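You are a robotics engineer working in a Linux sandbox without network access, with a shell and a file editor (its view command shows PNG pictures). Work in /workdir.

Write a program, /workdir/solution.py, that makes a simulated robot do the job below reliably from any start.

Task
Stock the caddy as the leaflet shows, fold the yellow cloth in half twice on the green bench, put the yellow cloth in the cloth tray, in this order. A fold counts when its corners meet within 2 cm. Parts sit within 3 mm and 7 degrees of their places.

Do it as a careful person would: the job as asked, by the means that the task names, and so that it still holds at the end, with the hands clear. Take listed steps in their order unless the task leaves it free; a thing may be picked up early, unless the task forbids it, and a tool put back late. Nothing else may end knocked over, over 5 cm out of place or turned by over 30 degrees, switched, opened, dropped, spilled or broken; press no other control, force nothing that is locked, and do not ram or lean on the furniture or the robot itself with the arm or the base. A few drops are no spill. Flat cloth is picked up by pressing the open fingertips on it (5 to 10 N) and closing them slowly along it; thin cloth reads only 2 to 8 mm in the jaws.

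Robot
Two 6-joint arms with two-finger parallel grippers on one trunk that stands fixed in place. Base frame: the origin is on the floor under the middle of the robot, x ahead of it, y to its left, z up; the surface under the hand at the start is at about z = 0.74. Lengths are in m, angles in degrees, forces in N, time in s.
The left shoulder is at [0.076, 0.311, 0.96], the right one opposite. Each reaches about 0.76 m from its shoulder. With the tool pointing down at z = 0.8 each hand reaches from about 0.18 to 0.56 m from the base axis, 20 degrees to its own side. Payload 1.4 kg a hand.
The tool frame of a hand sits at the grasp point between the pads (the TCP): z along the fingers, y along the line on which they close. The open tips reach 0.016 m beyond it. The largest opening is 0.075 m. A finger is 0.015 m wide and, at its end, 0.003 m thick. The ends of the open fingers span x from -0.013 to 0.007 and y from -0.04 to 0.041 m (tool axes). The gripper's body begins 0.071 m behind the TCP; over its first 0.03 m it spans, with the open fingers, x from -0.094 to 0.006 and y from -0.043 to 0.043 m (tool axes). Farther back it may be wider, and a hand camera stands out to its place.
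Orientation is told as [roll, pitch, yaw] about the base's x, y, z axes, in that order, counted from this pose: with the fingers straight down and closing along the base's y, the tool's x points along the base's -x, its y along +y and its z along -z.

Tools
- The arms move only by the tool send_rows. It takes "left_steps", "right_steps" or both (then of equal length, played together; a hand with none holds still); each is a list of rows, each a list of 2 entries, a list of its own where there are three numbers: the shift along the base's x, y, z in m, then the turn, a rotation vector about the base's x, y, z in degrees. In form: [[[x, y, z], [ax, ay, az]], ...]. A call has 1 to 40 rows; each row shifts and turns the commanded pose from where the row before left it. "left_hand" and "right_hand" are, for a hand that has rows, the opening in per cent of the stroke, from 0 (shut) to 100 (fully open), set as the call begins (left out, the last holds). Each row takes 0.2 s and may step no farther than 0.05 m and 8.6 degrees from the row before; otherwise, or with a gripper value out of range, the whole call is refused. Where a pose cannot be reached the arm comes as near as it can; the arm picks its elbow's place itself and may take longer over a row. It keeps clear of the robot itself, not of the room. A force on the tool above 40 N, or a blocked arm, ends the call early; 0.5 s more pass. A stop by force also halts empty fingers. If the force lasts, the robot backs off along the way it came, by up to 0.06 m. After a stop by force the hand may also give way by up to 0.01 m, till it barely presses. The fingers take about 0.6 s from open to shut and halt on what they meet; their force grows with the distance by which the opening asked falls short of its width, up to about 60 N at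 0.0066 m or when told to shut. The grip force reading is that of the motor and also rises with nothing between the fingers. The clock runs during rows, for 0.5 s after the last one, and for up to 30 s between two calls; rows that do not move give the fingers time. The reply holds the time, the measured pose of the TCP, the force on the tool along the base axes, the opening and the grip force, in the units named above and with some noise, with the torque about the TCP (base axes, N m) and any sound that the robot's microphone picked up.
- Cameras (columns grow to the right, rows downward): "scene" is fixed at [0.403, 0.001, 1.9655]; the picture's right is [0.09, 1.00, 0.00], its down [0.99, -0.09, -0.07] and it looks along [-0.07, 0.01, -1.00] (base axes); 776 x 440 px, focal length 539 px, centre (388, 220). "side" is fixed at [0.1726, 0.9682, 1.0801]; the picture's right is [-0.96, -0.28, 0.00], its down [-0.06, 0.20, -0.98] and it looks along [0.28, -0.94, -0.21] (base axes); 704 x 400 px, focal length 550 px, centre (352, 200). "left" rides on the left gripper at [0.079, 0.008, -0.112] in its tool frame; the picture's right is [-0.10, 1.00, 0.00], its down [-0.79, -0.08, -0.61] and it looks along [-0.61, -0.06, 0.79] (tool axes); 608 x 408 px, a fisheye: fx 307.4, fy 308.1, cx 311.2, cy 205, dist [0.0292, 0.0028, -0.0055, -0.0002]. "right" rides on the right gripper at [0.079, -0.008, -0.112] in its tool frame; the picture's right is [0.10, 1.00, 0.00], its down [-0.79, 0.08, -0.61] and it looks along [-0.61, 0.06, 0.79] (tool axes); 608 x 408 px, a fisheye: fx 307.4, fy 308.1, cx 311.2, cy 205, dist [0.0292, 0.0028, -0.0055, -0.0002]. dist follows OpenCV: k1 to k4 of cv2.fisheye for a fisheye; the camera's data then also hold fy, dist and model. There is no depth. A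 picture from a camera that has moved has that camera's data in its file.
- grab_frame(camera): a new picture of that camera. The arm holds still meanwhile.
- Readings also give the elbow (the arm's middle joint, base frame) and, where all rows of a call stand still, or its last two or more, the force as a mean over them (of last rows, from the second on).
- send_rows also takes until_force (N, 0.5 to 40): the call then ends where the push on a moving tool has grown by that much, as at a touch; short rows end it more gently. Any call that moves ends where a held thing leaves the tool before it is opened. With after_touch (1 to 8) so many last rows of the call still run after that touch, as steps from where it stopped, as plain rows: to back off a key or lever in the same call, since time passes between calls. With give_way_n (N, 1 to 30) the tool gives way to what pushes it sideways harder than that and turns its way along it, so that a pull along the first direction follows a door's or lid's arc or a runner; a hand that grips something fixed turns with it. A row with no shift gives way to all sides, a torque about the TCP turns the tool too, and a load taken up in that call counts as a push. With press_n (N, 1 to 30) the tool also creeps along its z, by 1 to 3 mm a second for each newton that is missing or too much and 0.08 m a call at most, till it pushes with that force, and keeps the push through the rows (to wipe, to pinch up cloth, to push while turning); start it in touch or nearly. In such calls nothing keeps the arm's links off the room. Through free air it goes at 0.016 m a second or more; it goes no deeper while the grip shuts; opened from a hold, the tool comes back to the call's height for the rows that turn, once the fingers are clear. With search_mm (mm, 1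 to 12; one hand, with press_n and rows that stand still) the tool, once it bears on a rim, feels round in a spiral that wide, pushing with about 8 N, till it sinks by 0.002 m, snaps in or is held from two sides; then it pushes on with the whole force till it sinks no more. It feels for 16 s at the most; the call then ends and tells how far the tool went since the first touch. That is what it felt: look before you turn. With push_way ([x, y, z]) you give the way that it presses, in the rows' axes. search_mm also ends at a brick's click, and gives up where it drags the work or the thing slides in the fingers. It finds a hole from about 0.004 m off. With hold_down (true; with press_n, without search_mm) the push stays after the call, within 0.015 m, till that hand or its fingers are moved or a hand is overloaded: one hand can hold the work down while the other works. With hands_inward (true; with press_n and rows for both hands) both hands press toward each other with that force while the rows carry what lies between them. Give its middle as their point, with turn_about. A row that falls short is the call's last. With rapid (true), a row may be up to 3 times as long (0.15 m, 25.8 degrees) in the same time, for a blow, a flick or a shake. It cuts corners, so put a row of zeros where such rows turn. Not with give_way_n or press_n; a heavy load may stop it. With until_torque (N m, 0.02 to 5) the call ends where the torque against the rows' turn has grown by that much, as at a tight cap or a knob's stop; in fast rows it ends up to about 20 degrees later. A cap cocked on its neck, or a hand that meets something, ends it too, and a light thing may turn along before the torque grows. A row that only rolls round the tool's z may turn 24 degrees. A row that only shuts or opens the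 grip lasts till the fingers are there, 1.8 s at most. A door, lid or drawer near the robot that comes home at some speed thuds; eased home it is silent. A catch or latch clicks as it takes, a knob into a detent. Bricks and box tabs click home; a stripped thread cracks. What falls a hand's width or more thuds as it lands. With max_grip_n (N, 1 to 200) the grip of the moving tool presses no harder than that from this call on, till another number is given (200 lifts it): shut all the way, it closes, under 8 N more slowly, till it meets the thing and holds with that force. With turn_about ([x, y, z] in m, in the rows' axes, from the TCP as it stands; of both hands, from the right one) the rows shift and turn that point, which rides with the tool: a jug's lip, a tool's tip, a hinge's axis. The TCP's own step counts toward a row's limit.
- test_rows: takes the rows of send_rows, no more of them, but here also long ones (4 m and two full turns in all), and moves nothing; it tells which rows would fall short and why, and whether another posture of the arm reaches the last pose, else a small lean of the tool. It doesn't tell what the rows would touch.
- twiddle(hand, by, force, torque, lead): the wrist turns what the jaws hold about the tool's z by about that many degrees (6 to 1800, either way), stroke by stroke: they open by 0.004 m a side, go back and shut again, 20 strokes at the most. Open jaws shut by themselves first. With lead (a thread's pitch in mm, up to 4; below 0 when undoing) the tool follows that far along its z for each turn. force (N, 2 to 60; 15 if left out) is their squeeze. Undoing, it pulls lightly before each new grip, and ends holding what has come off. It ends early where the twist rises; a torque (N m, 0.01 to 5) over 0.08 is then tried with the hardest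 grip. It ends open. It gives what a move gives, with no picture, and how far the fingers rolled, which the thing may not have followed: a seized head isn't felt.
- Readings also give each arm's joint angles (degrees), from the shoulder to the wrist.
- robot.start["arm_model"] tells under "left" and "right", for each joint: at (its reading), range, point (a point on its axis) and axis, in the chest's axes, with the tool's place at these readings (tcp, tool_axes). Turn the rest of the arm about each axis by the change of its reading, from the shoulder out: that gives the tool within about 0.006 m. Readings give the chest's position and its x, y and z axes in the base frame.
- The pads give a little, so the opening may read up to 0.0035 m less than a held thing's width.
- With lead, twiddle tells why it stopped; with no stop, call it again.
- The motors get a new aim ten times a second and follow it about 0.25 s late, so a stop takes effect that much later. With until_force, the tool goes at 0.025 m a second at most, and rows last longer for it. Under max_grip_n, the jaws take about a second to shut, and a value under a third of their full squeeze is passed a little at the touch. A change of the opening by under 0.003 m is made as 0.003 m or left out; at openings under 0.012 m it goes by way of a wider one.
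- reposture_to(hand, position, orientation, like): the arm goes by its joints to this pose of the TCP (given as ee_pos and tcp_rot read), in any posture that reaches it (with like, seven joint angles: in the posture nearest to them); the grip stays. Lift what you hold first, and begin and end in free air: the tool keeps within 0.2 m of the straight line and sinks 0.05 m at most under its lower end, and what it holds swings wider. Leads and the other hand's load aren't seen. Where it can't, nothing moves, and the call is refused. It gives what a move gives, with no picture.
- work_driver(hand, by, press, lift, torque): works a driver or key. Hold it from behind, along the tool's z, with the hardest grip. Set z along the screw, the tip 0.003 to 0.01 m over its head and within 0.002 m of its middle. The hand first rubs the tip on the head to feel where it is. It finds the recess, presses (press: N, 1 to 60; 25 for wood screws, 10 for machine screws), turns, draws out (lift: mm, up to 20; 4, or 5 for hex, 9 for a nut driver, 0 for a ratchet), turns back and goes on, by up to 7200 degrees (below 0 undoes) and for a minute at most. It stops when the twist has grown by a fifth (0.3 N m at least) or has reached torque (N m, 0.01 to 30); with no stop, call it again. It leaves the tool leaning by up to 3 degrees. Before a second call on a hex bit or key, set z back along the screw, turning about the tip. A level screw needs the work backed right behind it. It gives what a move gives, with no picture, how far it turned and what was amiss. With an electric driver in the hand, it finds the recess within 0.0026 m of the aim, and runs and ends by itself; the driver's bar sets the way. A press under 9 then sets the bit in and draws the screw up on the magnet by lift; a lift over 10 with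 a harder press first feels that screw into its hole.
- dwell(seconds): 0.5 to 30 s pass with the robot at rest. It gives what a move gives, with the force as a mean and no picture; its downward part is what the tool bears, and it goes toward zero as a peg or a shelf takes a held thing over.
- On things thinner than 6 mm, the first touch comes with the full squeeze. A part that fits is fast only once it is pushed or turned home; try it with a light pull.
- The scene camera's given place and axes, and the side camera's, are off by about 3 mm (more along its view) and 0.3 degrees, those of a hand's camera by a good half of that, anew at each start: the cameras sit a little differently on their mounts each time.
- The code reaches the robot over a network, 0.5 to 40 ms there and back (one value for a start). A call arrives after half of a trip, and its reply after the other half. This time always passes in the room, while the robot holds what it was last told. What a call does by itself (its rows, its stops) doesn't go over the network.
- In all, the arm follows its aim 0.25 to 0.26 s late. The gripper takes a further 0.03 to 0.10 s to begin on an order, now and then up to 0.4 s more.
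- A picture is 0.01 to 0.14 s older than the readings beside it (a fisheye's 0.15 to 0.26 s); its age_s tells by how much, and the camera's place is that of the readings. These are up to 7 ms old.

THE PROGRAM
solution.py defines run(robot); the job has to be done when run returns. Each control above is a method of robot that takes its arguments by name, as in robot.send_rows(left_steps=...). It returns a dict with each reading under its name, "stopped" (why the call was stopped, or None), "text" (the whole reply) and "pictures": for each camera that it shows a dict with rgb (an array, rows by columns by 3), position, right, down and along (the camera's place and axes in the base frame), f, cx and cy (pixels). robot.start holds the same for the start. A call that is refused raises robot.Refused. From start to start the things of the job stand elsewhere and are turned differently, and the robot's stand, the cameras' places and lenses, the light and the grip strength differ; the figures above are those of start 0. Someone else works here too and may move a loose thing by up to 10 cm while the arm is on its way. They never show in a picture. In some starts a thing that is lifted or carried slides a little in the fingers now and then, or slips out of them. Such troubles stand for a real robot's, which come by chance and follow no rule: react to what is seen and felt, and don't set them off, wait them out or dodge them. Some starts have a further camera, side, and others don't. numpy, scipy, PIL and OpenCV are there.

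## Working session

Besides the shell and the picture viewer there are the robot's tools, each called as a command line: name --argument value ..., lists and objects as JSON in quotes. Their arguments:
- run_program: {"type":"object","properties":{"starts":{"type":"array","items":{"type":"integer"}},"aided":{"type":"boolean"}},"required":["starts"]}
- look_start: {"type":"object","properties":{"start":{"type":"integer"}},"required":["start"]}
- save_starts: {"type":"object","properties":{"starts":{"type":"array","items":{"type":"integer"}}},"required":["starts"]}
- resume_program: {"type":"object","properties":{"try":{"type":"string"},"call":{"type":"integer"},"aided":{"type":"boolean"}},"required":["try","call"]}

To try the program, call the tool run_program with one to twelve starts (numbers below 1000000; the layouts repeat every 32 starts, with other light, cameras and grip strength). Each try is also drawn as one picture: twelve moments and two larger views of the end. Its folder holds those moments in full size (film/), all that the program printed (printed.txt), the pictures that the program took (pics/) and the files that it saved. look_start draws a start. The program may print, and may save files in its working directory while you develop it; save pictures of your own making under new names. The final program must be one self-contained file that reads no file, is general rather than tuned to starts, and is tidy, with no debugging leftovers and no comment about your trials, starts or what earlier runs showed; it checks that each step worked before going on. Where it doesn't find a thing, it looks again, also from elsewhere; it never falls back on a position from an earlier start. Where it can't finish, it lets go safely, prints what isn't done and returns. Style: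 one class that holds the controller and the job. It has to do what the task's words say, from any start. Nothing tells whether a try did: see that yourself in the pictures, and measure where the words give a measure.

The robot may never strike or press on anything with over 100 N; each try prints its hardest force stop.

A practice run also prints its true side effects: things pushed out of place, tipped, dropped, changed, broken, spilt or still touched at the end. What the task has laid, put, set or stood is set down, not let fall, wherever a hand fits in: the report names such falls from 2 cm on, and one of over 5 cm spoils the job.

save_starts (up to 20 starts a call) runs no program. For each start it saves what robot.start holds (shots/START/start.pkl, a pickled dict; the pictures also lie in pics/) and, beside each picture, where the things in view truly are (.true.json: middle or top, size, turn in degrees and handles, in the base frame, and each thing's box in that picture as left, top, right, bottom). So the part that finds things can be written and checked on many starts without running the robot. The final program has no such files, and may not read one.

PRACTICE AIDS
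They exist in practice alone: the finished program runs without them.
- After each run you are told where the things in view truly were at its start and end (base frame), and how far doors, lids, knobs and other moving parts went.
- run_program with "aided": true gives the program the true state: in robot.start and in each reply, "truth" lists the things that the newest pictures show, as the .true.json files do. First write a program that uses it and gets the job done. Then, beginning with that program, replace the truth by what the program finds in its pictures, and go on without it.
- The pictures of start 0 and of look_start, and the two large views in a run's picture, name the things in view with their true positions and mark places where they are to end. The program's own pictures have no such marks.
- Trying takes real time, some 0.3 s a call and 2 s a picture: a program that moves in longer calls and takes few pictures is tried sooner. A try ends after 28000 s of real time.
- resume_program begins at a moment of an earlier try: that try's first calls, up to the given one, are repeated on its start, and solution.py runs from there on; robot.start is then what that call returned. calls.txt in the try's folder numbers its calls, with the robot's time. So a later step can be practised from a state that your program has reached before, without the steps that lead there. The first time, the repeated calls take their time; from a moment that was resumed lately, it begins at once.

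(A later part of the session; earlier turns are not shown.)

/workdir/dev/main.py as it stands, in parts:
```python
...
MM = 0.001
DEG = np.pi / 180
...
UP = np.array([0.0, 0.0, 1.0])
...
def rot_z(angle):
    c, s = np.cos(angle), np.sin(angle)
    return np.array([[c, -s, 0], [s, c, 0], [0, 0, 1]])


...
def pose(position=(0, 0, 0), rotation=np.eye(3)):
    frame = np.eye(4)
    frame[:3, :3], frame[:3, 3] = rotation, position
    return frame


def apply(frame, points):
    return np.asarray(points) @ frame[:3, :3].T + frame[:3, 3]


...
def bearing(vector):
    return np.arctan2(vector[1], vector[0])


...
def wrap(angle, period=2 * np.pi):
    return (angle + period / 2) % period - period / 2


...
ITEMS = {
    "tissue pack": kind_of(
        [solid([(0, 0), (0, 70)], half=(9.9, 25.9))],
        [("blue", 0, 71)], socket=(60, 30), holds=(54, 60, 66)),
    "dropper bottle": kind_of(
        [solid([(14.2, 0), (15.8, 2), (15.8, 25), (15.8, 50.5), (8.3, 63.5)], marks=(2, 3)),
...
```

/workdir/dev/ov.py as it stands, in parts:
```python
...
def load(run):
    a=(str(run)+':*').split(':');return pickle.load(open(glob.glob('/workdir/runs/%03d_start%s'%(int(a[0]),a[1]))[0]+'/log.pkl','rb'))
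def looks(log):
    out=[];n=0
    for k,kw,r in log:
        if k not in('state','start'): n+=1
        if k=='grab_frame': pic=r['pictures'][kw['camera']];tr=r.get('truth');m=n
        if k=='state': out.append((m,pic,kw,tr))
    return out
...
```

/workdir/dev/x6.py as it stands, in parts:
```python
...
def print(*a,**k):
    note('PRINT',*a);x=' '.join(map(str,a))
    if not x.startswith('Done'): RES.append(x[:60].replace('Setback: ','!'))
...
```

run_program --starts '[2,5,8,10,17,19,27,31,3,7,29,13]' --aided true

```text
start 2: the program ran to its end; ended at 610 s after 419 calls; force stops 0; side effects: none; picture: runs/038_start2/film.png
truly, at the start (base frame, m): caddy middle [0.548, 0.305, 0.757], turned -89.0 degrees; blue tissue pack middle [0.617, 0.46, 0.775], turned 7.0 degrees; red air blower middle [0.368, 0.268, 0.797], turned -15.0 degrees; dropper bottle middle [0.439, 0.423, 0.787], turned 166.0 degrees; purple inspection torch middle [0.349, 0.333, 0.775], turned 126.0 degrees; swab tube middle [0.441, 0.327, 0.779], turned 150.0 degrees; finger cot jar middle [0.318, 0.428, 0.77], turned 28.0 degrees; yellow cloth middle [0.444, 0.034, 0.742], its own corners [[0.302, 0.188, 0.741], [0.291, -0.108, 0.741], [0.587, -0.103, 0.741], [0.597, 0.163, 0.741]], 94% lying open; green bench top [0.63, 0.05, 0.74], turned 90.0 degrees; cloth tray top [0.417, -0.247, 0.744], turned 113.0 degrees; cloth tray middle [0.417, -0.247, 0.751], turned -67.0 degrees
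truly, at the end (base frame, m): caddy middle [0.548, 0.305, 0.757], turned -89.0 degrees; blue tissue pack middle [0.579, 0.245, 0.786], turned -89.0 degrees; red air blower middle [0.577, 0.37, 0.808], turned 27.0 degrees; dropper bottle middle [0.577, 0.305, 0.798], turned 138.0 degrees; purple inspection torch middle [0.513, 0.368, 0.786], turned 127.0 degrees; swab tube middle [0.515, 0.304, 0.79], turned 114.0 degrees; finger cot jar middle [0.516, 0.244, 0.781], turned -1.0 degrees; yellow cloth middle [0.403, -0.254, 0.747], its own corners [[0.434, -0.159, 0.746], [0.438, -0.157, 0.749], [0.431, -0.159, 0.75], [0.428, -0.159, 0.745]], 27% lying open; green bench top [0.63, 0.05, 0.74], turned 90.0 degrees; cloth tray top [0.417, -0.251, 0.744], turned 112.0 degrees; cloth tray middle [0.417, -0.251, 0.751], turned -68.0 degrees
!the swab tube does not reach the bottom of its sock !the swab tube does not reach the bottom of its sock !the swab tube does not reach the bottom of its sock SOCK ok FOLD2 10 LAUNCH 10 TRAY 10 t610

start 5: the program ran to its end; ended at 513 s after 311 calls; force stops 0; side effects: none; picture: runs/038_start5/film.png
truly, at the start (base frame, m): caddy middle [0.607, 0.167, 0.757], turned 38.0 degrees; blue tissue pack middle [0.38, 0.29, 0.775], turned 171.0 degrees; red air blower middle [0.424, 0.122, 0.797], turned -13.0 degrees; dropper bottle middle [0.349, 0.055, 0.787], turned -2.0 degrees; purple inspection torch middle [0.395, 0.201, 0.775], turned 65.0 degrees; swab tube middle [0.53, 0.014, 0.779], turned -175.0 degrees; finger cot jar middle [0.417, 0.363, 0.77], turned 143.0 degrees; yellow cloth middle [0.563, -0.16, 0.742], its own corners [[0.416, -0.012, 0.741], [0.416, -0.307, 0.741], [0.711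, -0.292, 0.741], [0.712, -0.026, 0.741]], 94% lying open; green bench top [0.68, -0.15, 0.74], turned 90.0 degrees; cloth tray top [0.562, -0.51, 0.744], turned 111.0 degrees
truly, at the end (base frame, m): caddy middle [0.607, 0.167, 0.757], turned 38.0 degrees; blue tissue pack middle [0.635, 0.226, 0.786], turned -142.0 degrees; red air blower middle [0.536, 0.15, 0.808], turned -14.0 degrees; dropper bottle middle [0.589, 0.191, 0.798], turned 19.0 degrees; purple inspection torch middle [0.577, 0.099, 0.786], turned 62.0 degrees; swab tube middle [0.629, 0.14, 0.79], turned -176.0 degrees; finger cot jar middle [0.676, 0.177, 0.781], turned 112.0 degrees; yellow cloth middle [0.538, -0.517, 0.75], its own corners [[0.536, -0.434, 0.747], [0.56, -0.419, 0.746], [0.529, -0.409, 0.753], [0.543, -0.421, 0.745]], 28% lying open; green bench top [0.68, -0.15, 0.74], turned 90.0 degrees; cloth tray top [0.562, -0.51, 0.744], turned 111.0 degrees; cloth tray middle [0.562, -0.51, 0.751], turned -69.0 degrees
!TEST drop. SOCK ok FOLD2 38 LAUNCH 38 TRAY 33 !it is not wholly inside. Not done: put the cloth in its tray; it is not wholly inside t513

start 8: the program ran to its end; ended at 2150 s after 769 calls; force stops 0; side effects: none; picture: runs/038_start8/film.png
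truly, at the start (base frame, m): caddy middle [0.455, 0.276, 0.757], turned 70.0 degrees; blue tissue pack middle [0.415, 0.441, 0.775], turned -5.0 degrees; red air blower middle [0.292, 0.154, 0.797], turned -24.0 degrees; dropper bottle middle [0.242, 0.404, 0.787], turned -74.0 degrees; purple inspection torch middle [0.251, 0.333, 0.775], turned 140.0 degrees; swab tube middle [0.225, 0.268, 0.779], turned -17.0 degrees; finger cot jar middle [0.218, 0.076, 0.77], turned -155.0 degrees; yellow cloth middle [0.395, -0.133, 0.742], its own corners [[0.248, 0.016, 0.741], [0.247, -0.28, 0.741], [0.542, -0.266, 0.741], [0.544, 0.001, 0.741]], 95% lying open; green bench top [0.58, -0.1, 0.74], turned 90.0 degrees; cloth tray top [0.405, -0.456, 0.744], turned 105.0 degrees; cloth tray middle [0.405, -0.456, 0.751], turned -75.0 degrees
truly, at the end (base frame, m): caddy middle [0.456, 0.276, 0.757], turned 70.0 degrees; blue tissue pack middle [0.447, 0.343, 0.786], turned 70.0 degrees; red air blower middle [0.438, 0.235, 0.81], turned -11.0 degrees; dropper bottle middle [0.427, 0.287, 0.798], turned -145.0 degrees; purple inspection torch middle [0.466, 0.203, 0.786], turned 119.0 degrees; swab tube middle [0.488, 0.265, 0.79], turned 43.0 degrees; finger cot jar middle [0.508, 0.322, 0.781], turned -55.0 degrees; yellow cloth middle [0.402, -0.445, 0.747], its own corners [[0.44, -0.349, 0.747], [0.444, -0.352, 0.749], [0.436, -0.355, 0.75], [0.431, -0.35, 0.745]], 27% lying open; green bench top [0.58, -0.1, 0.74], turned 90.0 degrees; cloth tray top [0.405, -0.456, 0.744], turned 105.0 degrees; cloth tray middle [0.405, -0.456, 0.751], turned -75.0 degrees
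!the tissue pack does not enter its socket. !the air blower is nowhere to be seen. !the air blower is nowhere to be seen. !the air blower is nowhere to be seen. !the air blower is nowhere to be seen. !the air blower is nowhere to be seen. !the air blower is nowhere to be seen. !the air blower is nowhere to be seen. !the air blower is nowhere to be seen. SOCK air 34 z0 t49 !it lacks the air blower. Not done: stock the caddy; it lacks the air blower. FOLD2 14 LAUNCH 14 TRAY 13 t2150

start 10: the program ran to its end; ended at 828 s after 383 calls; force stops 0; side effects: none; picture: runs/038_start10/film.png
truly, at the start (base frame, m): caddy middle [0.67, 0.238, 0.757], turned 75.0 degrees; blue tissue pack middle [0.498, 0.405, 0.775], turned -140.0 degrees; red air blower middle [0.507, 0.227, 0.797], turned 137.0 degrees; dropper bottle middle [0.409, 0.38, 0.787], turned 135.0 degrees; purple inspection torch middle [0.526, 0.155, 0.775], turned -29.0 degrees; swab tube middle [0.462, 0.164, 0.779], turned -123.0 degrees; finger cot jar middle [0.405, 0.234, 0.77], turned 8.0 degrees; yellow cloth middle [0.601, -0.083, 0.742], its own corners [[0.459, 0.07, 0.741], [0.449, -0.226, 0.741], [0.744, -0.221, 0.741], [0.754, 0.046, 0.741]], 94% lying open; green bench top [0.73, -0.05, 0.74], turned 90.0 degrees; cloth tray top [0.573, -0.418, 0.744], turned 97.0 degrees
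truly, at the end (base frame, m): caddy middle [0.67, 0.238, 0.757], turned 75.0 degrees; blue tissue pack middle [0.657, 0.303, 0.786], turned -106.0 degrees; red air blower middle [0.58, 0.18, 0.772], turned 108.0 degrees; dropper bottle middle [0.641, 0.246, 0.798], turned 108.0 degrees; purple inspection torch middle [0.685, 0.166, 0.786], turned 4.0 degrees; swab tube middle [0.704, 0.229, 0.79], turned -120.0 degrees; finger cot jar middle [0.719, 0.287, 0.781], turned 13.0 degrees; yellow cloth middle [0.567, -0.424, 0.747], its own corners [[0.583, -0.323, 0.747], [0.588, -0.323, 0.749], [0.579, -0.33, 0.75], [0.577, -0.323, 0.745]], 27% lying open; green bench top [0.73, -0.05, 0.74], turned 90.0 degrees; cloth tray top [0.573, -0.419, 0.744], turned 97.0 degrees; cloth tray middle [0.573, -0.419, 0.751], turned -83.0 degrees
!TEST drop. !there is no way to take hold of the air blower. !there is no way to take hold of the air blower. !there is no way to take hold of the air blower. !there is no way to take hold of the air blower. !there is no way to take hold of the air blower. !there is no way to take hold of the air blower. !there is no way to take hold of the air blower. !there is no way to take hold of the air blower. !there is no way to take hold of the air blower. !there is no way to take hold of the air blower. !there is no way to take hold of the air blower. !there is no way to take hold of the air blower. !there is no way to take hold of the air blower. SOCK air 44 z-14 t78 !it lacks the air blower. Not done: stock the caddy; it lacks the air blower. FOLD2 9 LAUNCH 10 TRAY 11 !it is not wholly inside. Not done: put the cloth in its tray; it is not wholly inside t828

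start 17: the program ran to its end; ended at 467 s after 291 calls; force stops 0; side effects: none; picture: runs/038_start17/film.png
truly, at the start (base frame, m): caddy middle [0.53, 0.139, 0.757], turned -10.0 degrees; blue tissue pack middle [0.29, 0.123, 0.775], turned -154.0 degrees; red air blower middle [0.327, 0.199, 0.797], turned -38.0 degrees; dropper bottle middle [0.348, 0.101, 0.787], turned -104.0 degrees; purple inspection torch middle [0.36, 0.414, 0.775], turned -158.0 degrees; swab tube middle [0.427, 0.301, 0.779], turned 116.0 degrees; finger cot jar middle [0.415, 0.452, 0.77], turned -90.0 degrees; yellow cloth middle [0.446, -0.147, 0.744], its own corners [[0.294, -0.004, 0.741], [0.312, -0.3, 0.743], [0.597, -0.263, 0.766], [0.59, -0.007, 0.741]], 91% lying open; green bench top [0.63, -0.1, 0.74], turned 90.0 degrees; cloth tray top [0.473, -0.38, 0.744], turned 95.0 degrees
truly, at the end (base frame, m): caddy middle [0.53, 0.139, 0.757], turned -10.0 degrees; blue tissue pack middle [0.595, 0.16, 0.786], turned 170.0 degrees; red air blower middle [0.47, 0.179, 0.808], turned -39.0 degrees; dropper bottle middle [0.535, 0.169, 0.798], turned -84.0 degrees; purple inspection torch middle [0.459, 0.117, 0.786], turned -178.0 degrees; swab tube middle [0.525, 0.107, 0.79], turned 106.0 degrees; finger cot jar middle [0.583, 0.096, 0.781], turned -170.0 degrees; yellow cloth middle [0.456, -0.392, 0.749], its own corners [[0.467, -0.3, 0.747], [0.52, -0.32, 0.745], [0.491, -0.294, 0.746], [0.482, -0.292, 0.746]], 29% lying open; green bench top [0.63, -0.1, 0.74], turned 90.0 degrees; cloth tray top [0.473, -0.38, 0.744], turned 95.0 degrees; cloth tray middle [0.473, -0.38, 0.751], turned -85.0 degrees
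SOCK ok FOLD2 66 LAUNCH 66 TRAY 56 !it is not wholly inside. Not done: put the cloth in its tray; it is not wholly inside t467

start 19: the program ran to its end; ended at 642 s after 418 calls; force stops 0; side effects: none; picture: runs/038_start19/film.png
truly, at the start (base frame, m): caddy middle [0.698, 0.357, 0.757], turned -88.0 degrees; blue tissue pack middle [0.523, 0.41, 0.775], turned -113.0 degrees; red air blower middle [0.421, 0.367, 0.797], turned 42.0 degrees; dropper bottle middle [0.451, 0.275, 0.787], turned -1.0 degrees; purple inspection torch middle [0.411, 0.49, 0.775], turned 164.0 degrees; swab tube middle [0.499, 0.317, 0.779], turned 59.0 degrees; finger cot jar middle [0.585, 0.281, 0.77], turned 53.0 degrees; yellow cloth middle [0.593, 0.027, 0.742], its own corners [[0.424, 0.15, 0.741], [0.471, -0.142, 0.741], [0.76, -0.081, 0.741], [0.718, 0.183, 0.741]], 95% lying open; green bench top [0.73, 0.05, 0.74], turned 90.0 degrees; cloth tray top [0.532, -0.316, 0.744], turned 75.0 degrees
truly, at the end (base frame, m): caddy middle [0.699, 0.357, 0.757], turned -88.0 degrees; blue tissue pack middle [0.73, 0.299, 0.786], turned -88.0 degrees; red air blower middle [0.761, 0.436, 0.8], turned 75.0 degrees; dropper bottle middle [0.728, 0.358, 0.798], turned -17.0 degrees; purple inspection torch middle [0.662, 0.42, 0.786], turned 147.0 degrees; swab tube middle [0.664, 0.355, 0.79], turned 62.0 degrees; finger cot jar middle [0.668, 0.295, 0.781], turned 26.0 degrees; yellow cloth middle [0.509, -0.338, 0.749], its own corners [[0.457, -0.249, 0.747], [0.483, -0.244, 0.749], [0.475, -0.249, 0.75], [0.457, -0.251, 0.745]], 27% lying open; green bench top [0.73, 0.05, 0.74], turned 90.0 degrees; cloth tray top [0.532, -0.318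, 0.744], turned 74.0 degrees; cloth tray middle [0.532, -0.318, 0.751], turned -106.0 degrees
!the air blower does not enter its socket. !the air blower does not reach the bottom of its soc !there is no way to take hold of the air blower. !there is no way to take hold of the air blower. !there is no way to take hold of the air blower. !there is no way to take hold of the air blower. !there is no way to take hold of the air blower. !the swab tube does not enter its socket. !there is no way to take hold of the air blower. !there is no way to take hold of the air blower. !there is no way to take hold of the air blower. !there is no way to take hold of the air blower. !there is no way to take hold of the air blower. !there is no way to take hold of the air blower. !there is no way to take hold of the air blower. SOCK air 36 z4 t70 !it lacks the air blower. Not done: stock the caddy; it lacks the air blower. FOLD2 24 LAUNCH 24 TRAY 27 !it is not wholly inside. Not done: put the cloth in its tray; it is not wholly inside t642

start 27: the program ran to its end; ended at 415 s after 276 calls; force stops 0; side effects: none; picture: runs/038_start27/film.png
truly, at the start (base frame, m): caddy middle [0.515, 0.069, 0.757], turned 174.0 degrees; blue tissue pack middle [0.299, 0.177, 0.775], turned 112.0 degrees; red air blower middle [0.275, 0.237, 0.797], turned -85.0 degrees; dropper bottle middle [0.322, 0.362, 0.787], turned 124.0 degrees; purple inspection torch middle [0.392, 0.198, 0.775], turned -83.0 degrees; swab tube middle [0.342, 0.073, 0.779], turned 166.0 degrees; finger cot jar middle [0.28, 0.097, 0.77], turned 79.0 degrees; yellow cloth middle [0.41, -0.15, 0.742], its own corners [[0.263, -0.001, 0.741], [0.262, -0.297, 0.741], [0.557, -0.282,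 0.741], [0.559, -0.016, 0.741]], 96% lying open; green bench top [0.58, -0.15, 0.74], turned 90.0 degrees; cloth tray top [0.423, -0.488, 0.744], turned 123.0 degrees; cloth tray middle [0.423, -0.488, 0.751], turned -57.0 degrees
truly, at the end (base frame, m): caddy middle [0.515, 0.069, 0.757], turned 174.0 degrees; blue tissue pack middle [0.452, 0.046, 0.786], turned 174.0 degrees; red air blower middle [0.575, 0.032, 0.808], turned -60.0 degrees; dropper bottle middle [0.511, 0.038, 0.798], turned 89.0 degrees; purple inspection torch middle [0.582, 0.096, 0.786], turned -89.0 degrees; swab tube middle [0.519, 0.102, 0.79], turned 171.0 degrees; finger cot jar middle [0.458, 0.109, 0.781], turned 33.0 degrees; yellow cloth middle [0.426, -0.493, 0.747], its own corners [[0.448, -0.389, 0.746], [0.452, -0.395, 0.749], [0.443, -0.401, 0.751], [0.435, -0.392, 0.745]], 28% lying open; green bench top [0.58, -0.15, 0.74], turned 90.0 degrees; cloth tray top [0.423, -0.488, 0.744], turned 123.0 degrees; cloth tray middle [0.423, -0.488, 0.751], turned -57.0 degrees
SOCK ok FOLD2 14 LAUNCH 14 TRAY 17 t415

start 31: the program ran to its end; ended at 451 s after 280 calls; force stops 0; side effects: none; picture: runs/038_start31/film.png
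truly, at the start (base frame, m): caddy middle [0.521, 0.476, 0.757], turned 111.0 degrees; blue tissue pack middle [0.294, 0.239, 0.775], turned 3.0 degrees; red air blower middle [0.241, 0.328, 0.797], turned 160.0 degrees; dropper bottle middle [0.38, 0.423, 0.787], turned 126.0 degrees; purple inspection torch middle [0.445, 0.293, 0.775], turned -56.0 degrees; swab tube middle [0.469, 0.209, 0.779], turned -134.0 degrees; finger cot jar middle [0.247, 0.451, 0.77], turned -68.0 degrees; yellow cloth middle [0.388, 0.057, 0.742], its own corners [[0.224, 0.185, 0.741], [0.261, -0.108, 0.741], [0.551, -0.055, 0.741], [0.513, 0.207, 0.741]], 94% lying open; green bench top [0.58, 0.05, 0.74], turned 90.0 degrees; cloth tray top [0.358, -0.251, 0.744], turned 117.0 degrees; cloth tray middle [0.358, -0.251, 0.751], turned -63.0 degrees
truly, at the end (base frame, m): caddy middle [0.521, 0.476, 0.757], turned 111.0 degrees; blue tissue pack middle [0.472, 0.521, 0.786], turned 111.0 degrees; red air blower middle [0.516, 0.405, 0.808], turned 111.0 degrees; dropper bottle middle [0.492, 0.466, 0.798], turned 117.0 degrees; purple inspection torch middle [0.576, 0.427, 0.786], turned -64.0 degrees; swab tube middle [0.553, 0.488, 0.79], turned -123.0 degrees; finger cot jar middle [0.53, 0.544, 0.781], turned -87.0 degrees; yellow cloth middle [0.343, -0.257, 0.748], its own corners [[0.359, -0.154, 0.747], [0.37, -0.16, 0.749], [0.364, -0.165, 0.75], [0.351, -0.158, 0.745]], 27% lying open; green bench top [0.58, 0.05, 0.74], turned 90.0 degrees; cloth tray top [0.358, -0.251, 0.744], turned 117.0 degrees; cloth tray middle [0.358, -0.251, 0.751], turned -63.0 degrees
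SOCK ok FOLD2 17 LAUNCH 16 LAUNCH 17 TRAY 19 t451

start 3: the program ran to its end; ended at 1669 s after 649 calls; force stops 0; side effects: ck torch on the floor; picture: runs/038_start3/film.png
truly, at the start (base frame, m): caddy middle [0.551, 0.327, 0.757], turned 92.0 degrees; blue tissue pack middle [0.369, 0.578, 0.775], turned -3.0 degrees; red air blower middle [0.496, 0.544, 0.797], turned -48.0 degrees; dropper bottle middle [0.377, 0.332, 0.787], turned 12.0 degrees; purple inspection torch middle [0.445, 0.308, 0.775], turned 104.0 degrees; swab tube middle [0.417, 0.39, 0.779], turned 87.0 degrees; finger cot jar middle [0.325, 0.434, 0.77], turned 38.0 degrees; yellow cloth middle [0.471, 0.031, 0.742], its own corners [[0.326, 0.181, 0.741], [0.321, -0.115, 0.741], [0.617, -0.104, 0.741], [0.622, 0.163, 0.741]], 95% lying open; green bench top [0.68, 0.05, 0.74], turned 90.0 degrees; cloth tray top [0.537, -0.242, 0.744], turned 102.0 degrees; cloth tray middle [0.537, -0.242, 0.751], turned -78.0 degrees
truly, at the end (base frame, m): caddy middle [0.551, 0.327, 0.757], turned 92.0 degrees; blue tissue pack middle [0.519, 0.385, 0.786], turned -88.0 degrees; red air blower middle [0.56, 0.263, 0.797], turned -88.0 degrees; dropper bottle middle [0.52, 0.326, 0.798], turned 34.0 degrees; purple inspection torch middle [0.06, 1.143, 0.01], turned 46.0 degrees; swab tube middle [0.584, 0.328, 0.79], turned 98.0 degrees; finger cot jar middle [0.581, 0.389, 0.781], turned -20.0 degrees; yellow cloth middle [0.528, -0.242, 0.749], its own corners [[0.565, -0.145, 0.745], [0.566, -0.147, 0.747], [0.528, -0.151, 0.749], [0.508, -0.139, 0.753]], 29% lying open; green bench top [0.68, 0.05, 0.74], turned 90.0 degrees; cloth tray top [0.537,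 -0.242, 0.744], turned 102.0 degrees
truly, parts that move: white mailer right inner wall turns from 90 (shut) to 0 (open) degrees: 0 at the start, 0 to 0 on the way, 0 at the end
!TEST drop. !the inspection torch does not enter its socket. !the inspection torch is not between the fingers. !there is no way to take hold of the inspection torc !there is no way to take hold of the inspection torc !there is no way to take hold of the inspection torc !there is no way to take hold of the inspection torc !there is no way to take hold of the inspection torc !the air blower is nowhere to be seen. !the air blower is nowhere to be seen. !the air blower is nowhere to be seen. !the air blower is nowhere to be seen. !the air blower is nowhere to be seen. !the air blower is nowhere to be seen. !the air blower is nowhere to be seen. !the air blower is nowhere to be seen. !there is no way to take hold of the inspection torc !there is no way to take hold of the inspection torc !there is no way to take hold of the inspection torc !there is no way to take hold of the inspection torc !there is no way to take hold of the inspection torc !there is no way to take hold of the inspection torc !there is no way to take hold of the inspection torc SOCK air 35 z18 t89 ins 1027 z-756 t88 !it lacks the air blower and the inspection torch. Not done: stock the caddy; it lacks the air blower and the i FOLD2 60 LAUNCH 56 TRAY 58 !it is not wholly inside. Not done: put the cloth in its tray; it is not wholly inside t1669

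start 7: the program ran to its end; ended at 581 s after 351 calls; force stops 0; side effects: none; picture: runs/038_start7/film.png
truly, at the start (base frame, m): caddy middle [0.574, 0.314, 0.757], turned 98.0 degrees; blue tissue pack middle [0.458, 0.481, 0.775], turned 38.0 degrees; red air blower middle [0.371, 0.548, 0.797], turned 51.0 degrees; dropper bottle middle [0.38, 0.383, 0.787], turned 57.0 degrees; purple inspection torch middle [0.302, 0.396, 0.775], turned -173.0 degrees; swab tube middle [0.286, 0.45, 0.779], turned 27.0 degrees; finger cot jar middle [0.385, 0.454, 0.77], turned -137.0 degrees; yellow cloth middle [0.488, 0.025, 0.742], its own corners [[0.329, 0.161, 0.741], [0.353, -0.134, 0.741], [0.646, -0.095, 0.741], [0.625, 0.171, 0.741]], 95% lying open; green bench top [0.63, 0.05, 0.74], turned 90.0 degrees; cloth tray top [0.421, -0.315, 0.744], turned 101.0 degrees; cloth tray middle [0.421, -0.315, 0.751], turned -79.0 degrees
truly, at the end (base frame, m): caddy middle [0.574, 0.314, 0.757], turned 98.0 degrees; blue tissue pack middle [0.537, 0.368, 0.786], turned 97.0 degrees; red air blower middle [0.552, 0.244, 0.808], turned -2.0 degrees; dropper bottle middle [0.545, 0.309, 0.798], turned 55.0 degrees; purple inspection torch middle [0.617, 0.254, 0.786], turned 135.0 degrees; swab tube middle [0.608, 0.319, 0.79], turned -36.0 degrees; finger cot jar middle [0.6, 0.378, 0.781], turned -165.0 degrees; yellow cloth middle [0.391, -0.311, 0.748], its own corners [[0.423, -0.214, 0.747], [0.427, -0.217, 0.749], [0.418, -0.221, 0.75], [0.415, -0.213, 0.745]], 27% lying open; green bench top [0.63, 0.05, 0.74], turned 90.0 degrees; cloth tray top [0.421, -0.315, 0.744], turned 101.0 degrees; cloth tray middle [0.421, -0.315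, 0.751], turned -79.0 degrees
!TEST drop. SOCK ok FOLD2 10 LAUNCH 9 TRAY 13 !it is not wholly inside. Not done: put the cloth in its tray; it is not wholly inside t581

start 29: the program ran to its end; ended at 604 s after 413 calls; force stops 0; side effects: none; picture: runs/038_start29/film.png
truly, at the start (base frame, m): caddy middle [0.534, 0.373, 0.757], turned -53.0 degrees; blue tissue pack middle [0.345, 0.459, 0.775], turned 62.0 degrees; red air blower middle [0.509, 0.14, 0.797], turned 52.0 degrees; dropper bottle middle [0.343, 0.284, 0.787], turned 119.0 degrees; purple inspection torch middle [0.33, 0.197, 0.775], turned -144.0 degrees; swab tube middle [0.423, 0.214, 0.779], turned 150.0 degrees; finger cot jar middle [0.249, 0.204, 0.77], turned 116.0 degrees; yellow cloth middle [0.425, -0.063, 0.742], its own corners [[0.256, 0.06, 0.741], [0.303, -0.232, 0.741], [0.592, -0.171, 0.741], [0.551, 0.093, 0.741]], 95% lying open; green bench top [0.63, -0.05, 0.74], turned 90.0 degrees; cloth tray top [0.536, -0.376, 0.744], turned 111.0 degrees; red grating case middle [0.4, 0.91, 0.749], turned -98.0 degrees
truly, at the end (base frame, m): caddy middle [0.535, 0.373, 0.757], turned -53.0 degrees; blue tissue pack middle [0.595, 0.343, 0.786], turned 127.0 degrees; red air blower middle [0.519, 0.444, 0.808], turned 100.0 degrees; dropper bottle middle [0.56, 0.391, 0.798], turned 146.0 degrees; purple inspection torch middle [0.469, 0.405, 0.786], turned -108.0 degrees; swab tube middle [0.508, 0.352, 0.79], turned -89.0 degrees; finger cot jar middle [0.543, 0.305, 0.781], turned -147.0 degrees; yellow cloth middle [0.527, -0.384, 0.747], its own corners [[0.537, -0.281, 0.747], [0.557, -0.287, 0.749], [0.543, -0.292, 0.75], [0.534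, -0.283, 0.745]], 28% lying open; green bench top [0.63, -0.05, 0.74], turned 90.0 degrees; cloth tray top [0.536, -0.376, 0.744], turned 111.0 degrees; cloth tray middle [0.536, -0.376, 0.751], turned -69.0 degrees
!the tissue pack does not reach the bottom of its so !the tissue pack does not reach the bottom of its so !the tissue pack does not reach the bottom of its so !TEST drop. SOCK ok FOLD2 20 LAUNCH 20 TRAY 23 t604

start 13: the program ran to its end; ended at 619 s after 462 calls; force stops 0; side effects: none; picture: runs/038_start13/film.png
truly, at the start (base frame, m): caddy middle [0.528, 0.235, 0.757], turned -67.0 degrees; blue tissue pack middle [0.283, 0.237, 0.775], turned 116.0 degrees; red air blower middle [0.359, 0.18, 0.797], turned -145.0 degrees; dropper bottle middle [0.426, 0.061, 0.787], turned -177.0 degrees; purple inspection torch middle [0.368, 0.246, 0.775], turned 26.0 degrees; swab tube middle [0.36, 0.072, 0.779], turned 149.0 degrees; finger cot jar middle [0.223, -0.042, 0.77], turned 82.0 degrees; yellow cloth middle [0.441, -0.143, 0.742], its own corners [[0.293, 0.005, 0.741], [0.294, -0.291, 0.741], [0.589, -0.275, 0.741], [0.589, -0.008, 0.741]], 96% lying open; green bench top [0.58, -0.15, 0.74], turned 90.0 degrees; cloth tray top [0.372, -0.493, 0.744], turned 74.0 degrees; cloth tray middle [0.372, -0.493, 0.751], turned -106.0 degrees
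truly, at the end (base frame, m): caddy middle [0.528, 0.235, 0.757], turned -67.0 degrees; blue tissue pack middle [0.58, 0.192, 0.786], turned 113.0 degrees; red air blower middle [0.529, 0.306, 0.808], turned -92.0 degrees; dropper bottle middle [0.555, 0.247, 0.798], turned -154.0 degrees; purple inspection torch middle [0.471, 0.282, 0.786], turned 150.0 degrees; swab tube middle [0.497, 0.222, 0.79], turned -167.0 degrees; finger cot jar middle [0.222, -0.042, 0.77], turned 84.0 degrees; yellow cloth middle [0.339, -0.502, 0.749], its own corners [[0.389, -0.415, 0.747], [0.395, -0.42, 0.749], [0.38, -0.412, 0.75], [0.383, -0.411, 0.745]], 26% lying open; green bench top [0.58, -0.15, 0.74], turned 90.0 degrees; cloth tray top [0.368, -0.5, 0.744], turned 73.0 degrees; cloth tray middle [0.368, -0.5, 0.751], turned -107.0 degrees; red grating case middle [0.35, 0.81, 0.749], turned -98.0 degrees
!a pose is out of reach. !a pose is out of reach. !a pose is out of reach. !a pose is out of reach. !a pose is out of reach. !a pose is out of reach. !a pose is out of reach. !TEST drop. !a pose is out of reach. !a pose is out of reach. !a pose is out of reach. !a pose is out of reach. !a pose is out of reach. !a pose is out of reach. !a pose is out of reach. SOCK fin 364 z-10 t0 !it lacks the finger cot jar. Not done: stock the caddy; it lacks the finger cot jar. FOLD2 27 LAUNCH 27 TRAY 17 !it is not wholly inside. Not done: put the cloth in its tray; it is not wholly inside t619
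```

```bash
cd /workdir/dev; python tab4.py 38; cd ../runs; for s in 2; do echo == $s; grep -E "route|<<|  at |PRINT|TEXT" 038_start$s/log.txt | cut -c1-220 | grep -A32 -m1 "route swab"; done
```

```text
C 38   2 t b  14  14 t  14  14 | p b  14  17 t  13  16 | g 3.3 5.1 | in  -3   4 out  -9   1 | 11 11 11
C 38   7 t b  14  14 t  14  15 | p b  16  16 t  16  17 | g 2.3 2.8 | in  -1   2 out  -6   2 | 10 10 13
C 38  10 t b  14  16 t  13  16 | p b  13  16 t  13  17 | g 3.2 5.3 | in  -1   3 out  -7   2 | 9 10 12
C 38  27 t b  16  16 t  16  16 | p b  15  14 t  14  15 | g 3.1 2.9 | in  -2   1 out  -2   7 | 15 14 18
E 38   5 t b  25  28 t  25  31 | p b  30  29 t  30  29 | g 3.0 3.6 | in  -5  30 out -38  -1 | 38 38 33
E 38  17 t b  25  24 t  25  26 | p b  28  32 t  28  27 | g 3.3 3.1 | in  56  12 out -10  10 | 66 66 57
E 38  29 t b  24  24 t  24  24 | p b  31  27 t  31  28 | g 3.6 4.0 | in   7  12 out  -9   0 | 19 20 24
E 38  31 t b  28  27 t  26  26 | p b  30  32 t  31  31 | g 4.0 3.6 | in   8   7 out   0  11 | 16 17 18 20
R 38   3 t b   7   5 t   8   4 | p b   8   4 t  16  10 | g 2.5 2.9 | in  15  14 out  14  17 | 60 56 59
R 38   8 t b  17  14 t  18  13 | p b  16  15 t  17  15 | g 3.8 2.9 | in   0   3 out  -2   8 | 14 15 14
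R 38  13 t b  18  15 t  17  14 | p b  18  15 t  18  15 | g 3.7 2.5 | in  -1   3 out -20 -10 | 27 27 17
R 38  19 t b  13  17 t  12  19 | p b  15  21 t  14  21 | g 2.7 2.7 | in  19  15 out   7  13 | 24 24 27
== 2
[152 187] == route swab tube tilt 16 None 0.6s
[163 199] << pick ('swab tube',) True gap 22.8
[165 202]      at swab tube [ 0.6 -0.5 54.5] tip 0.2 F [-6.1  0.4 -1.5]
[168 204]      at swab tube [ 1.4  0.4 28.6] tip 0.2 F [-0.4 -0.8  0.9]
[170 205]      at swab tube [ 1.4  0.3 27.7] tip 0.4 F [3.3 0.3 9.3]
[172 207]      at swab tube [ 1.  -1.9 37.5] tip 0.6 F [-1.6 -0.5 -2.1]
[174 209]      at swab tube [-0.2  0.9 30.3] tip 0.4 F [0.8 0.5 1.1]
[176 210]      at swab tube [-0.3  0.9 29.2] tip 0.5 F [ 0.3 -0.6  8.5]
    TEXT send_rows None ['the left tool went since the first touch: [-0.0023, -0.0018, 0.0]']
[179 228]      at swab tube [ 3.1  5.3 29.9] tip 7.3 F [-5.8  0.1  0.4]
[181 230]      at swab tube [-0.1 -5.7 36.6] tip 3.3 F [-5.8 -0.5 -1.5]
[183 231]      at swab tube [ 0.  -2.5 24. ] tip 0.7 F [ 4.4  0.  -0.3]
[185 233]      at swab tube [-0.2 -2.9 14.7] tip 0.9 F [-0.6  0.   1.3]
[187 235]      at swab tube [-0.5 -5.6  6. ] tip 3.4 F [1.9 0.  8.1]
[189 236]      at swab tube [-0.5 -4.3  6.3] tip 1.7 F [0.8 0.1 5.1]
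[191 238]      at swab tube [-0.5 -3.7  6.3] tip 1.3 F [-0.2  0.  11.2]
[191 238] << insert ('swab tube',) FAILED the swab tube does not reach the bottom of its socket
PRINT Setback: the swab tube does not reach the bottom of its socket.
[194 242]      at swab tube [-0.5 -5.8 31.3] tip 2.1 F [ 0.  -0.1 -1.8]
[194 242] << regain ('swab tube',) None gap 22.8
[196 243]      at swab tube [ 0.   0.5 50.6] tip 0.2 F [ 3.8  0.7 -0.8]
[199 246]      at swab tube [ 0.2  0.2 29.9] tip 0.3 F [-3.8  0.   5.2]
[201 247]      at swab tube [ 0.3  7.4 30.4] tip 0.5 F [-0.9 -0.8  6.6]
[203 249]      at swab tube [-0.1 -0.8 32.9] tip 1.4 F [ 3.8 -0.9 -0.9]
[205 250]      at swab tube [-0.7 -0.1 27.6] tip 0.4 F [ 3.  -0.4 -0.3]
[207 252]      at swab tube [-0.6 -1.5 13.2] tip 0.9 F [-0.6 -0.2  1.3]
[209 254]      at swab tube [-0.5 -0.6 11.7] tip 0.6 F [-1.8  0.5  8. ]
[211 255]      at swab tube [-0.5 -0.6 11.4] tip 0.6 F [-2.1  0.  10.3]
[213 256]      at swab tube [-0.5 -1.1 11.1] tip 0.9 F [-5.2  0.5 11.9]
[213 256] << insert ('swab tube',) FAILED the swab tube does not reach the bottom of its socket
PRINT Setback: the swab tube does not reach the bottom of its socket.
[216 261]      at swab tube [-0.5 -5.3 35.6] tip 2.7 F [ 0.7  0.  -2.2]
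[216 261] << regain ('swab tube',) None gap 22.8
```

```bash
cd /workdir/dev; cat > held.py <<'E'
# estimate vs truth of the held item, relative to the caddy
from ov import *
np.set_printoptions(precision=1,suppress=True)
TN={'tissue pack':'blue tissue pack','air blower':'red air blower','inspection torch':'purple inspection torch'}
def rows(run,pre,lo=0,hi=9999):
  c=None
  for m,p,st,tr in looks(load(run)):
    T={t['name']:t for t in tr or []};c=T.get('caddy',c)
    for n,par in st['parents'].items():
      if par!='left' or not n.startswith(pre) or TN.get(n,n) not in T or c is None or not lo<=m<=hi: continue
      t=T[TN.get(n,n)];F=st['frames'];k=ITEMS[n];S=F['caddy']@pose(np.r_[k.socket,10.5]*MM);e=apply(inv(S),apply(F[n],k.height/2*UP))*1000-k.height*500*UP
      y=bearing(F['caddy'][:,0]);R=rot_z(y+wrap(c['yaw']*DEG-y,np.pi/2))
      d=(np.array(t['centre'])-c['centre'])@R*1000-(*k.socket,k.height*500-6.5)
      G=inv(F[n])@F['left']
      yield m,n,e,d,np.arccos(min(1,F[n][2,2]))/DEG,t['tilt'],G[:3,3]*1000,n in st['seen'],st['gap']['left']*1000
if __name__=='__main__':
  for m,n,e,d,a,b,G,s,g in rows(sys.argv[1],sys.argv[2],*map(int,sys.argv[3:])): print(m,n[:3],'est',e,'err',e-d,'tip %.0f/%d'%(a,b),'hold %.0f %.0f'%(norm(G[:2]),G[2]),'' if s else 'UNSEEN','g%.1f'%g)
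E
python held.py 38:2 swa 0 215; echo; python held.py 38:29 tis 0 60; echo;  python held.py 38:8 tis 0 60
```

```text
161 swa est [-25.9 -73.8  -9.9] err [-2.1 -1.5  0.6] tip 1/0 hold 1 66  g22.8
163 swa est [-26.  -75.7  17.7] err [-1.1 -1.4  1.2] tip 0/1 hold 1 66  g22.8
165 swa est [ 3.6 -0.4 54.5] err [-1.8 -1.6  2. ] tip 0/1 hold 2 65  g22.8
166 swa est [ 4.5 -1.  55.5] err [-0.9 -2.2  3. ] tip 0/1 hold 2 64  g22.8
168 swa est [ 4.4  0.4 28.6] err [-1.  -2.8  4.1] tip 0/1 hold 3 64  g22.8
170 swa est [ 4.3  0.1 27.7] err [-1.1 -3.1  4.2] tip 0/1 hold 3 63  g22.8
172 swa est [ 3.9 -1.5 37.5] err [-1.5 -3.7  5. ] tip 1/2 hold 4 62  g22.8
174 swa est [ 2.8  0.7 30.3] err [-0.7 -3.6  5.8] tip 0/1 hold 4 62  g22.8
176 swa est [ 2.7  0.6 29.2] err [-0.8 -3.6  5.7] tip 1/1 hold 5 62  g22.8
179 swa est [ 3.8  0.3 29.6] err [-0.6 -2.9  6.1] tip 7/2 hold 5 61  g22.8
181 swa est [-0.1 -3.5 36.5] err [-1.5 -4.8  6. ] tip 3/6 hold 6 61  g22.8
183 swa est [-0. -2. 24.] err [-1.5 -4.3  5.5] tip 1/4 hold 6 61  g22.8
185 swa est [-0.2 -2.3 14.7] err [-1.6 -4.6  6.2] tip 1/4 hold 6 61  g22.8
187 swa est [-0.4 -3.3  6. ] err [-0.8 -5.6  5.5] tip 3/4 hold 6 62  g22.8
189 swa est [-0.4 -3.2  6.3] err [-1.9 -5.5  4.8] tip 2/4 hold 6 61  g22.8
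191 swa est [-0.4 -2.7  6.3] err [-1.8 -5.   4.8] tip 1/4 hold 6 61  g22.8
194 swa est [-0.3 -4.4 31.3] err [-1.8 -5.7  5.8] tip 2/5 hold 7 61  g22.8
196 swa est [ 0.2  0.6 50.6] err [-1.3 -5.7  6.1] tip 0/3 hold 7 61  g22.8
197 swa est [ 0.2  0.4 50.7] err [-1.3 -5.9  6.2] tip 0/3 hold 7 61  g22.8
199 swa est [ 0.1  0.3 29.9] err [-1.4 -5.9  6.4] tip 0/3 hold 7 61  g22.8
201 swa est [ 0.3  7.7 30.4] err [-1.3 -3.6  5.9] tip 1/10 hold 7 60  g22.8
203 swa est [-0.1  0.1 32.9] err [-1.6 -4.2  6.4] tip 1/10 hold 8 60  g22.8
205 swa est [-0.7  0.1 27.6] err [-1.2 -5.2  6.1] tip 0/9 hold 8 60  g22.8
207 swa est [-0.6 -0.9 13.2] err [-1.1 -5.2  5.7] tip 1/9 hold 8 60  g22.8
209 swa est [-0.5 -0.2 11.7] err [-1.  -5.5  6.2] tip 1/10 hold 9 60  g22.8
211 swa est [-0.5 -0.2 11.4] err [-1.  -5.5  5.9] tip 1/10 hold 9 60  g22.8
213 swa est [-0.5 -0.5 11.1] err [-1.  -5.8  6.6] tip 1/10 hold 9 60  g22.8

17 tis est [-244.  -131.6   -9. ] err [-1.8 -1.   1.5] tip 1/0 hold 2 51  g19.2
19 tis est [-244.7 -132.5   21.3] err [-1.9 -1.1  1.8] tip 1/0 hold 1 51  g19.2
21 tis est [-1.6  0.8 54.3] err [-0.9  0.4 -0.2] tip 1/1 hold 2 51  g19.2
22 tis est [-1.7  0.8 54.3] err [-1.   0.3 -0.2] tip 1/1 hold 2 51  g19.2
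24 tis est [ 0.9 -2.  28.1] err [-0.2  0.1 -0.4] tip 0/1 hold 1 51  g19.2
26 tis est [ 0.7 -0.2 22.3] err [-0.2  0.5 -0.2] tip 1/2 hold 1 51  g19.2
28 tis est [-1.7 -5.9 27.4] err [-0.4 -0.6  0.9] tip 1/2 hold 1 51  g19.2
30 tis est [-1.  -2.2 25. ] err [-0.7  0.2  0.5] tip 0/1 hold 1 51  g19.2
32 tis est [-1.1 -1.3 23. ] err [-0.5 -0.4  0.5] tip 0/1 hold 1 50  g19.2
35 tis est [-0.2 10.1 10.8] err [ 0.1  2.4 -3.7] tip 2/17 hold 1 52  g19.2
37 tis est [-0.3 10.2  9.2] err [-0.6  1.8 -5.3] tip 2/17 hold 1 53  g19.2
39 tis est [-0.3 10.4  9.4] err [-0.6  2.  -5.1] tip 3/17 hold 1 52  g19.2
41 tis est [-0.2 10.7  9.3] err [-1.2  2.8 -5.2] tip 3/18 hold 1 52  g19.2
44 tis est [ 0.5  7.1 31.9] err [-1.   2.  -4.6] tip 3/19 hold 1 52  g19.2
46 tis est [-0.3 -1.3 49.9] err [-1.6  2.2 -4.6] tip 0/21 hold 1 52  g19.2
47 tis est [-0.3 -1.4 50. ] err [-1.6  2.2 -4.5] tip 1/21 hold 1 52  g19.2
49 tis est [-1.5 -0.9 25.7] err [-0.6  2.2 -4.8] tip 1/21 hold 1 52  g19.2
51 tis est [-0.9 -2.2 13.9] err [-0.8  1.5 -4.6] tip 1/21 hold 0 52  g19.2
53 tis est [0.5 9.9 7.1] err [-0.6  2.  -5.4] tip 2/22 hold 0 52  g19.2
55 tis est [ 0.6 10.3  5.7] err [-1.1  1.7 -5.8] tip 2/23 hold 1 52  g19.2
57 tis est [ 0.5 10.3  5.6] err [-1.2  1.6 -5.9] tip 2/23 hold 1 52  g19.2
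60 tis est [ 1.   7.2 29.3] err [-1.1  1.4 -5.2] tip 2/24 hold 1 52  g19.2

19 tis est [ 80.7  63.8 -11.8] err [ 1.2  0.4 -1.3] tip 2/0 hold 2 56  g50.4
21 tis est [79.  64.9 16.2] err [ 2.   0.4 -1.3] tip 2/0 hold 2 56  g50.4
23 tis est [-1.1  1.2 50.8] err [ 2.2 -0.1 -1.7] tip 1/2 hold 3 57  g50.4
24 tis est [-1.1  1.3 50.6] err [ 2.1  0.1 -1.9] tip 1/2 hold 3 57  g50.4
26 tis est [-2.7  0.8 26.3] err [ 2.5  0.2 -3.2] tip 1/2 hold 3 57  g50.4
28 tis est [-2.9  0.9 20.8] err [ 2.3  0.3 -2.7] tip 1/2 hold 3 57  g50.4
30 tis est [-2.6  3.3 35.6] err [ 2.3  0.4 -2.9] tip 1/2 hold 3 57  g50.4
32 tis est [-0.   0.3 29.6] err [ 2.9 -0.  -2.9] tip 0/3 hold 3 57  g50.4
34 tis est [-0.9  2.2 21. ] err [ 2.7 -0.  -2.5] tip 1/2 hold 3 57  g50.4
37 tis est [ 0.4  1.3 21.1] err [ 2.7 -0.3 -2.4] tip 2/0 hold 3 56  g50.4
39 tis est [-2.4  0.2 36. ] err [ 2.7 -0.4 -2.5] tip 1/1 hold 3 56  g50.4
41 tis est [-0.2 -0.8 26.6] err [ 2.4 -0.2 -2.9] tip 0/2 hold 3 56  g50.4
43 tis est [-0.5  0.1 21.2] err [ 2.4 -0.2 -2.3] tip 1/2 hold 3 56  g50.4
45 tis est [-0.7  2.3 34.9] err [ 2.9  0.1 -2.6] tip 1/2 hold 3 56  g50.4
47 tis est [ 0.5  1.1 27.9] err [ 2.5  0.4 -2.6] tip 0/2 hold 3 56  g50.4
49 tis est [-0.2  1.7 21.2] err [ 2.2  0.1 -2.3] tip 1/2 hold 3 56  g50.4
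52 tis est [-0.5 -0.4 21.6] err [ 2.4 -0.7 -1.9] tip 1/2 hold 3 56  g50.4
54 tis est [-1.4  1.7 36.4] err [ 2.5 -1.4 -2.1] tip 1/2 hold 3 55  g50.4
56 tis est [-0.4  0.1 28.8] err [ 2.9 -1.2 -1.7] tip 0/2 hold 3 55  g50.4
58 tis est [-1.1  1.  21.9] err [ 2.5 -1.2 -1.6] tip 1/2 hold 3 55  g50.6
60 tis est [-1.1  2.6 35.4] err [ 3.2 -1.5 -2.1] tip 1/2 hold 3 55  g50.4
```

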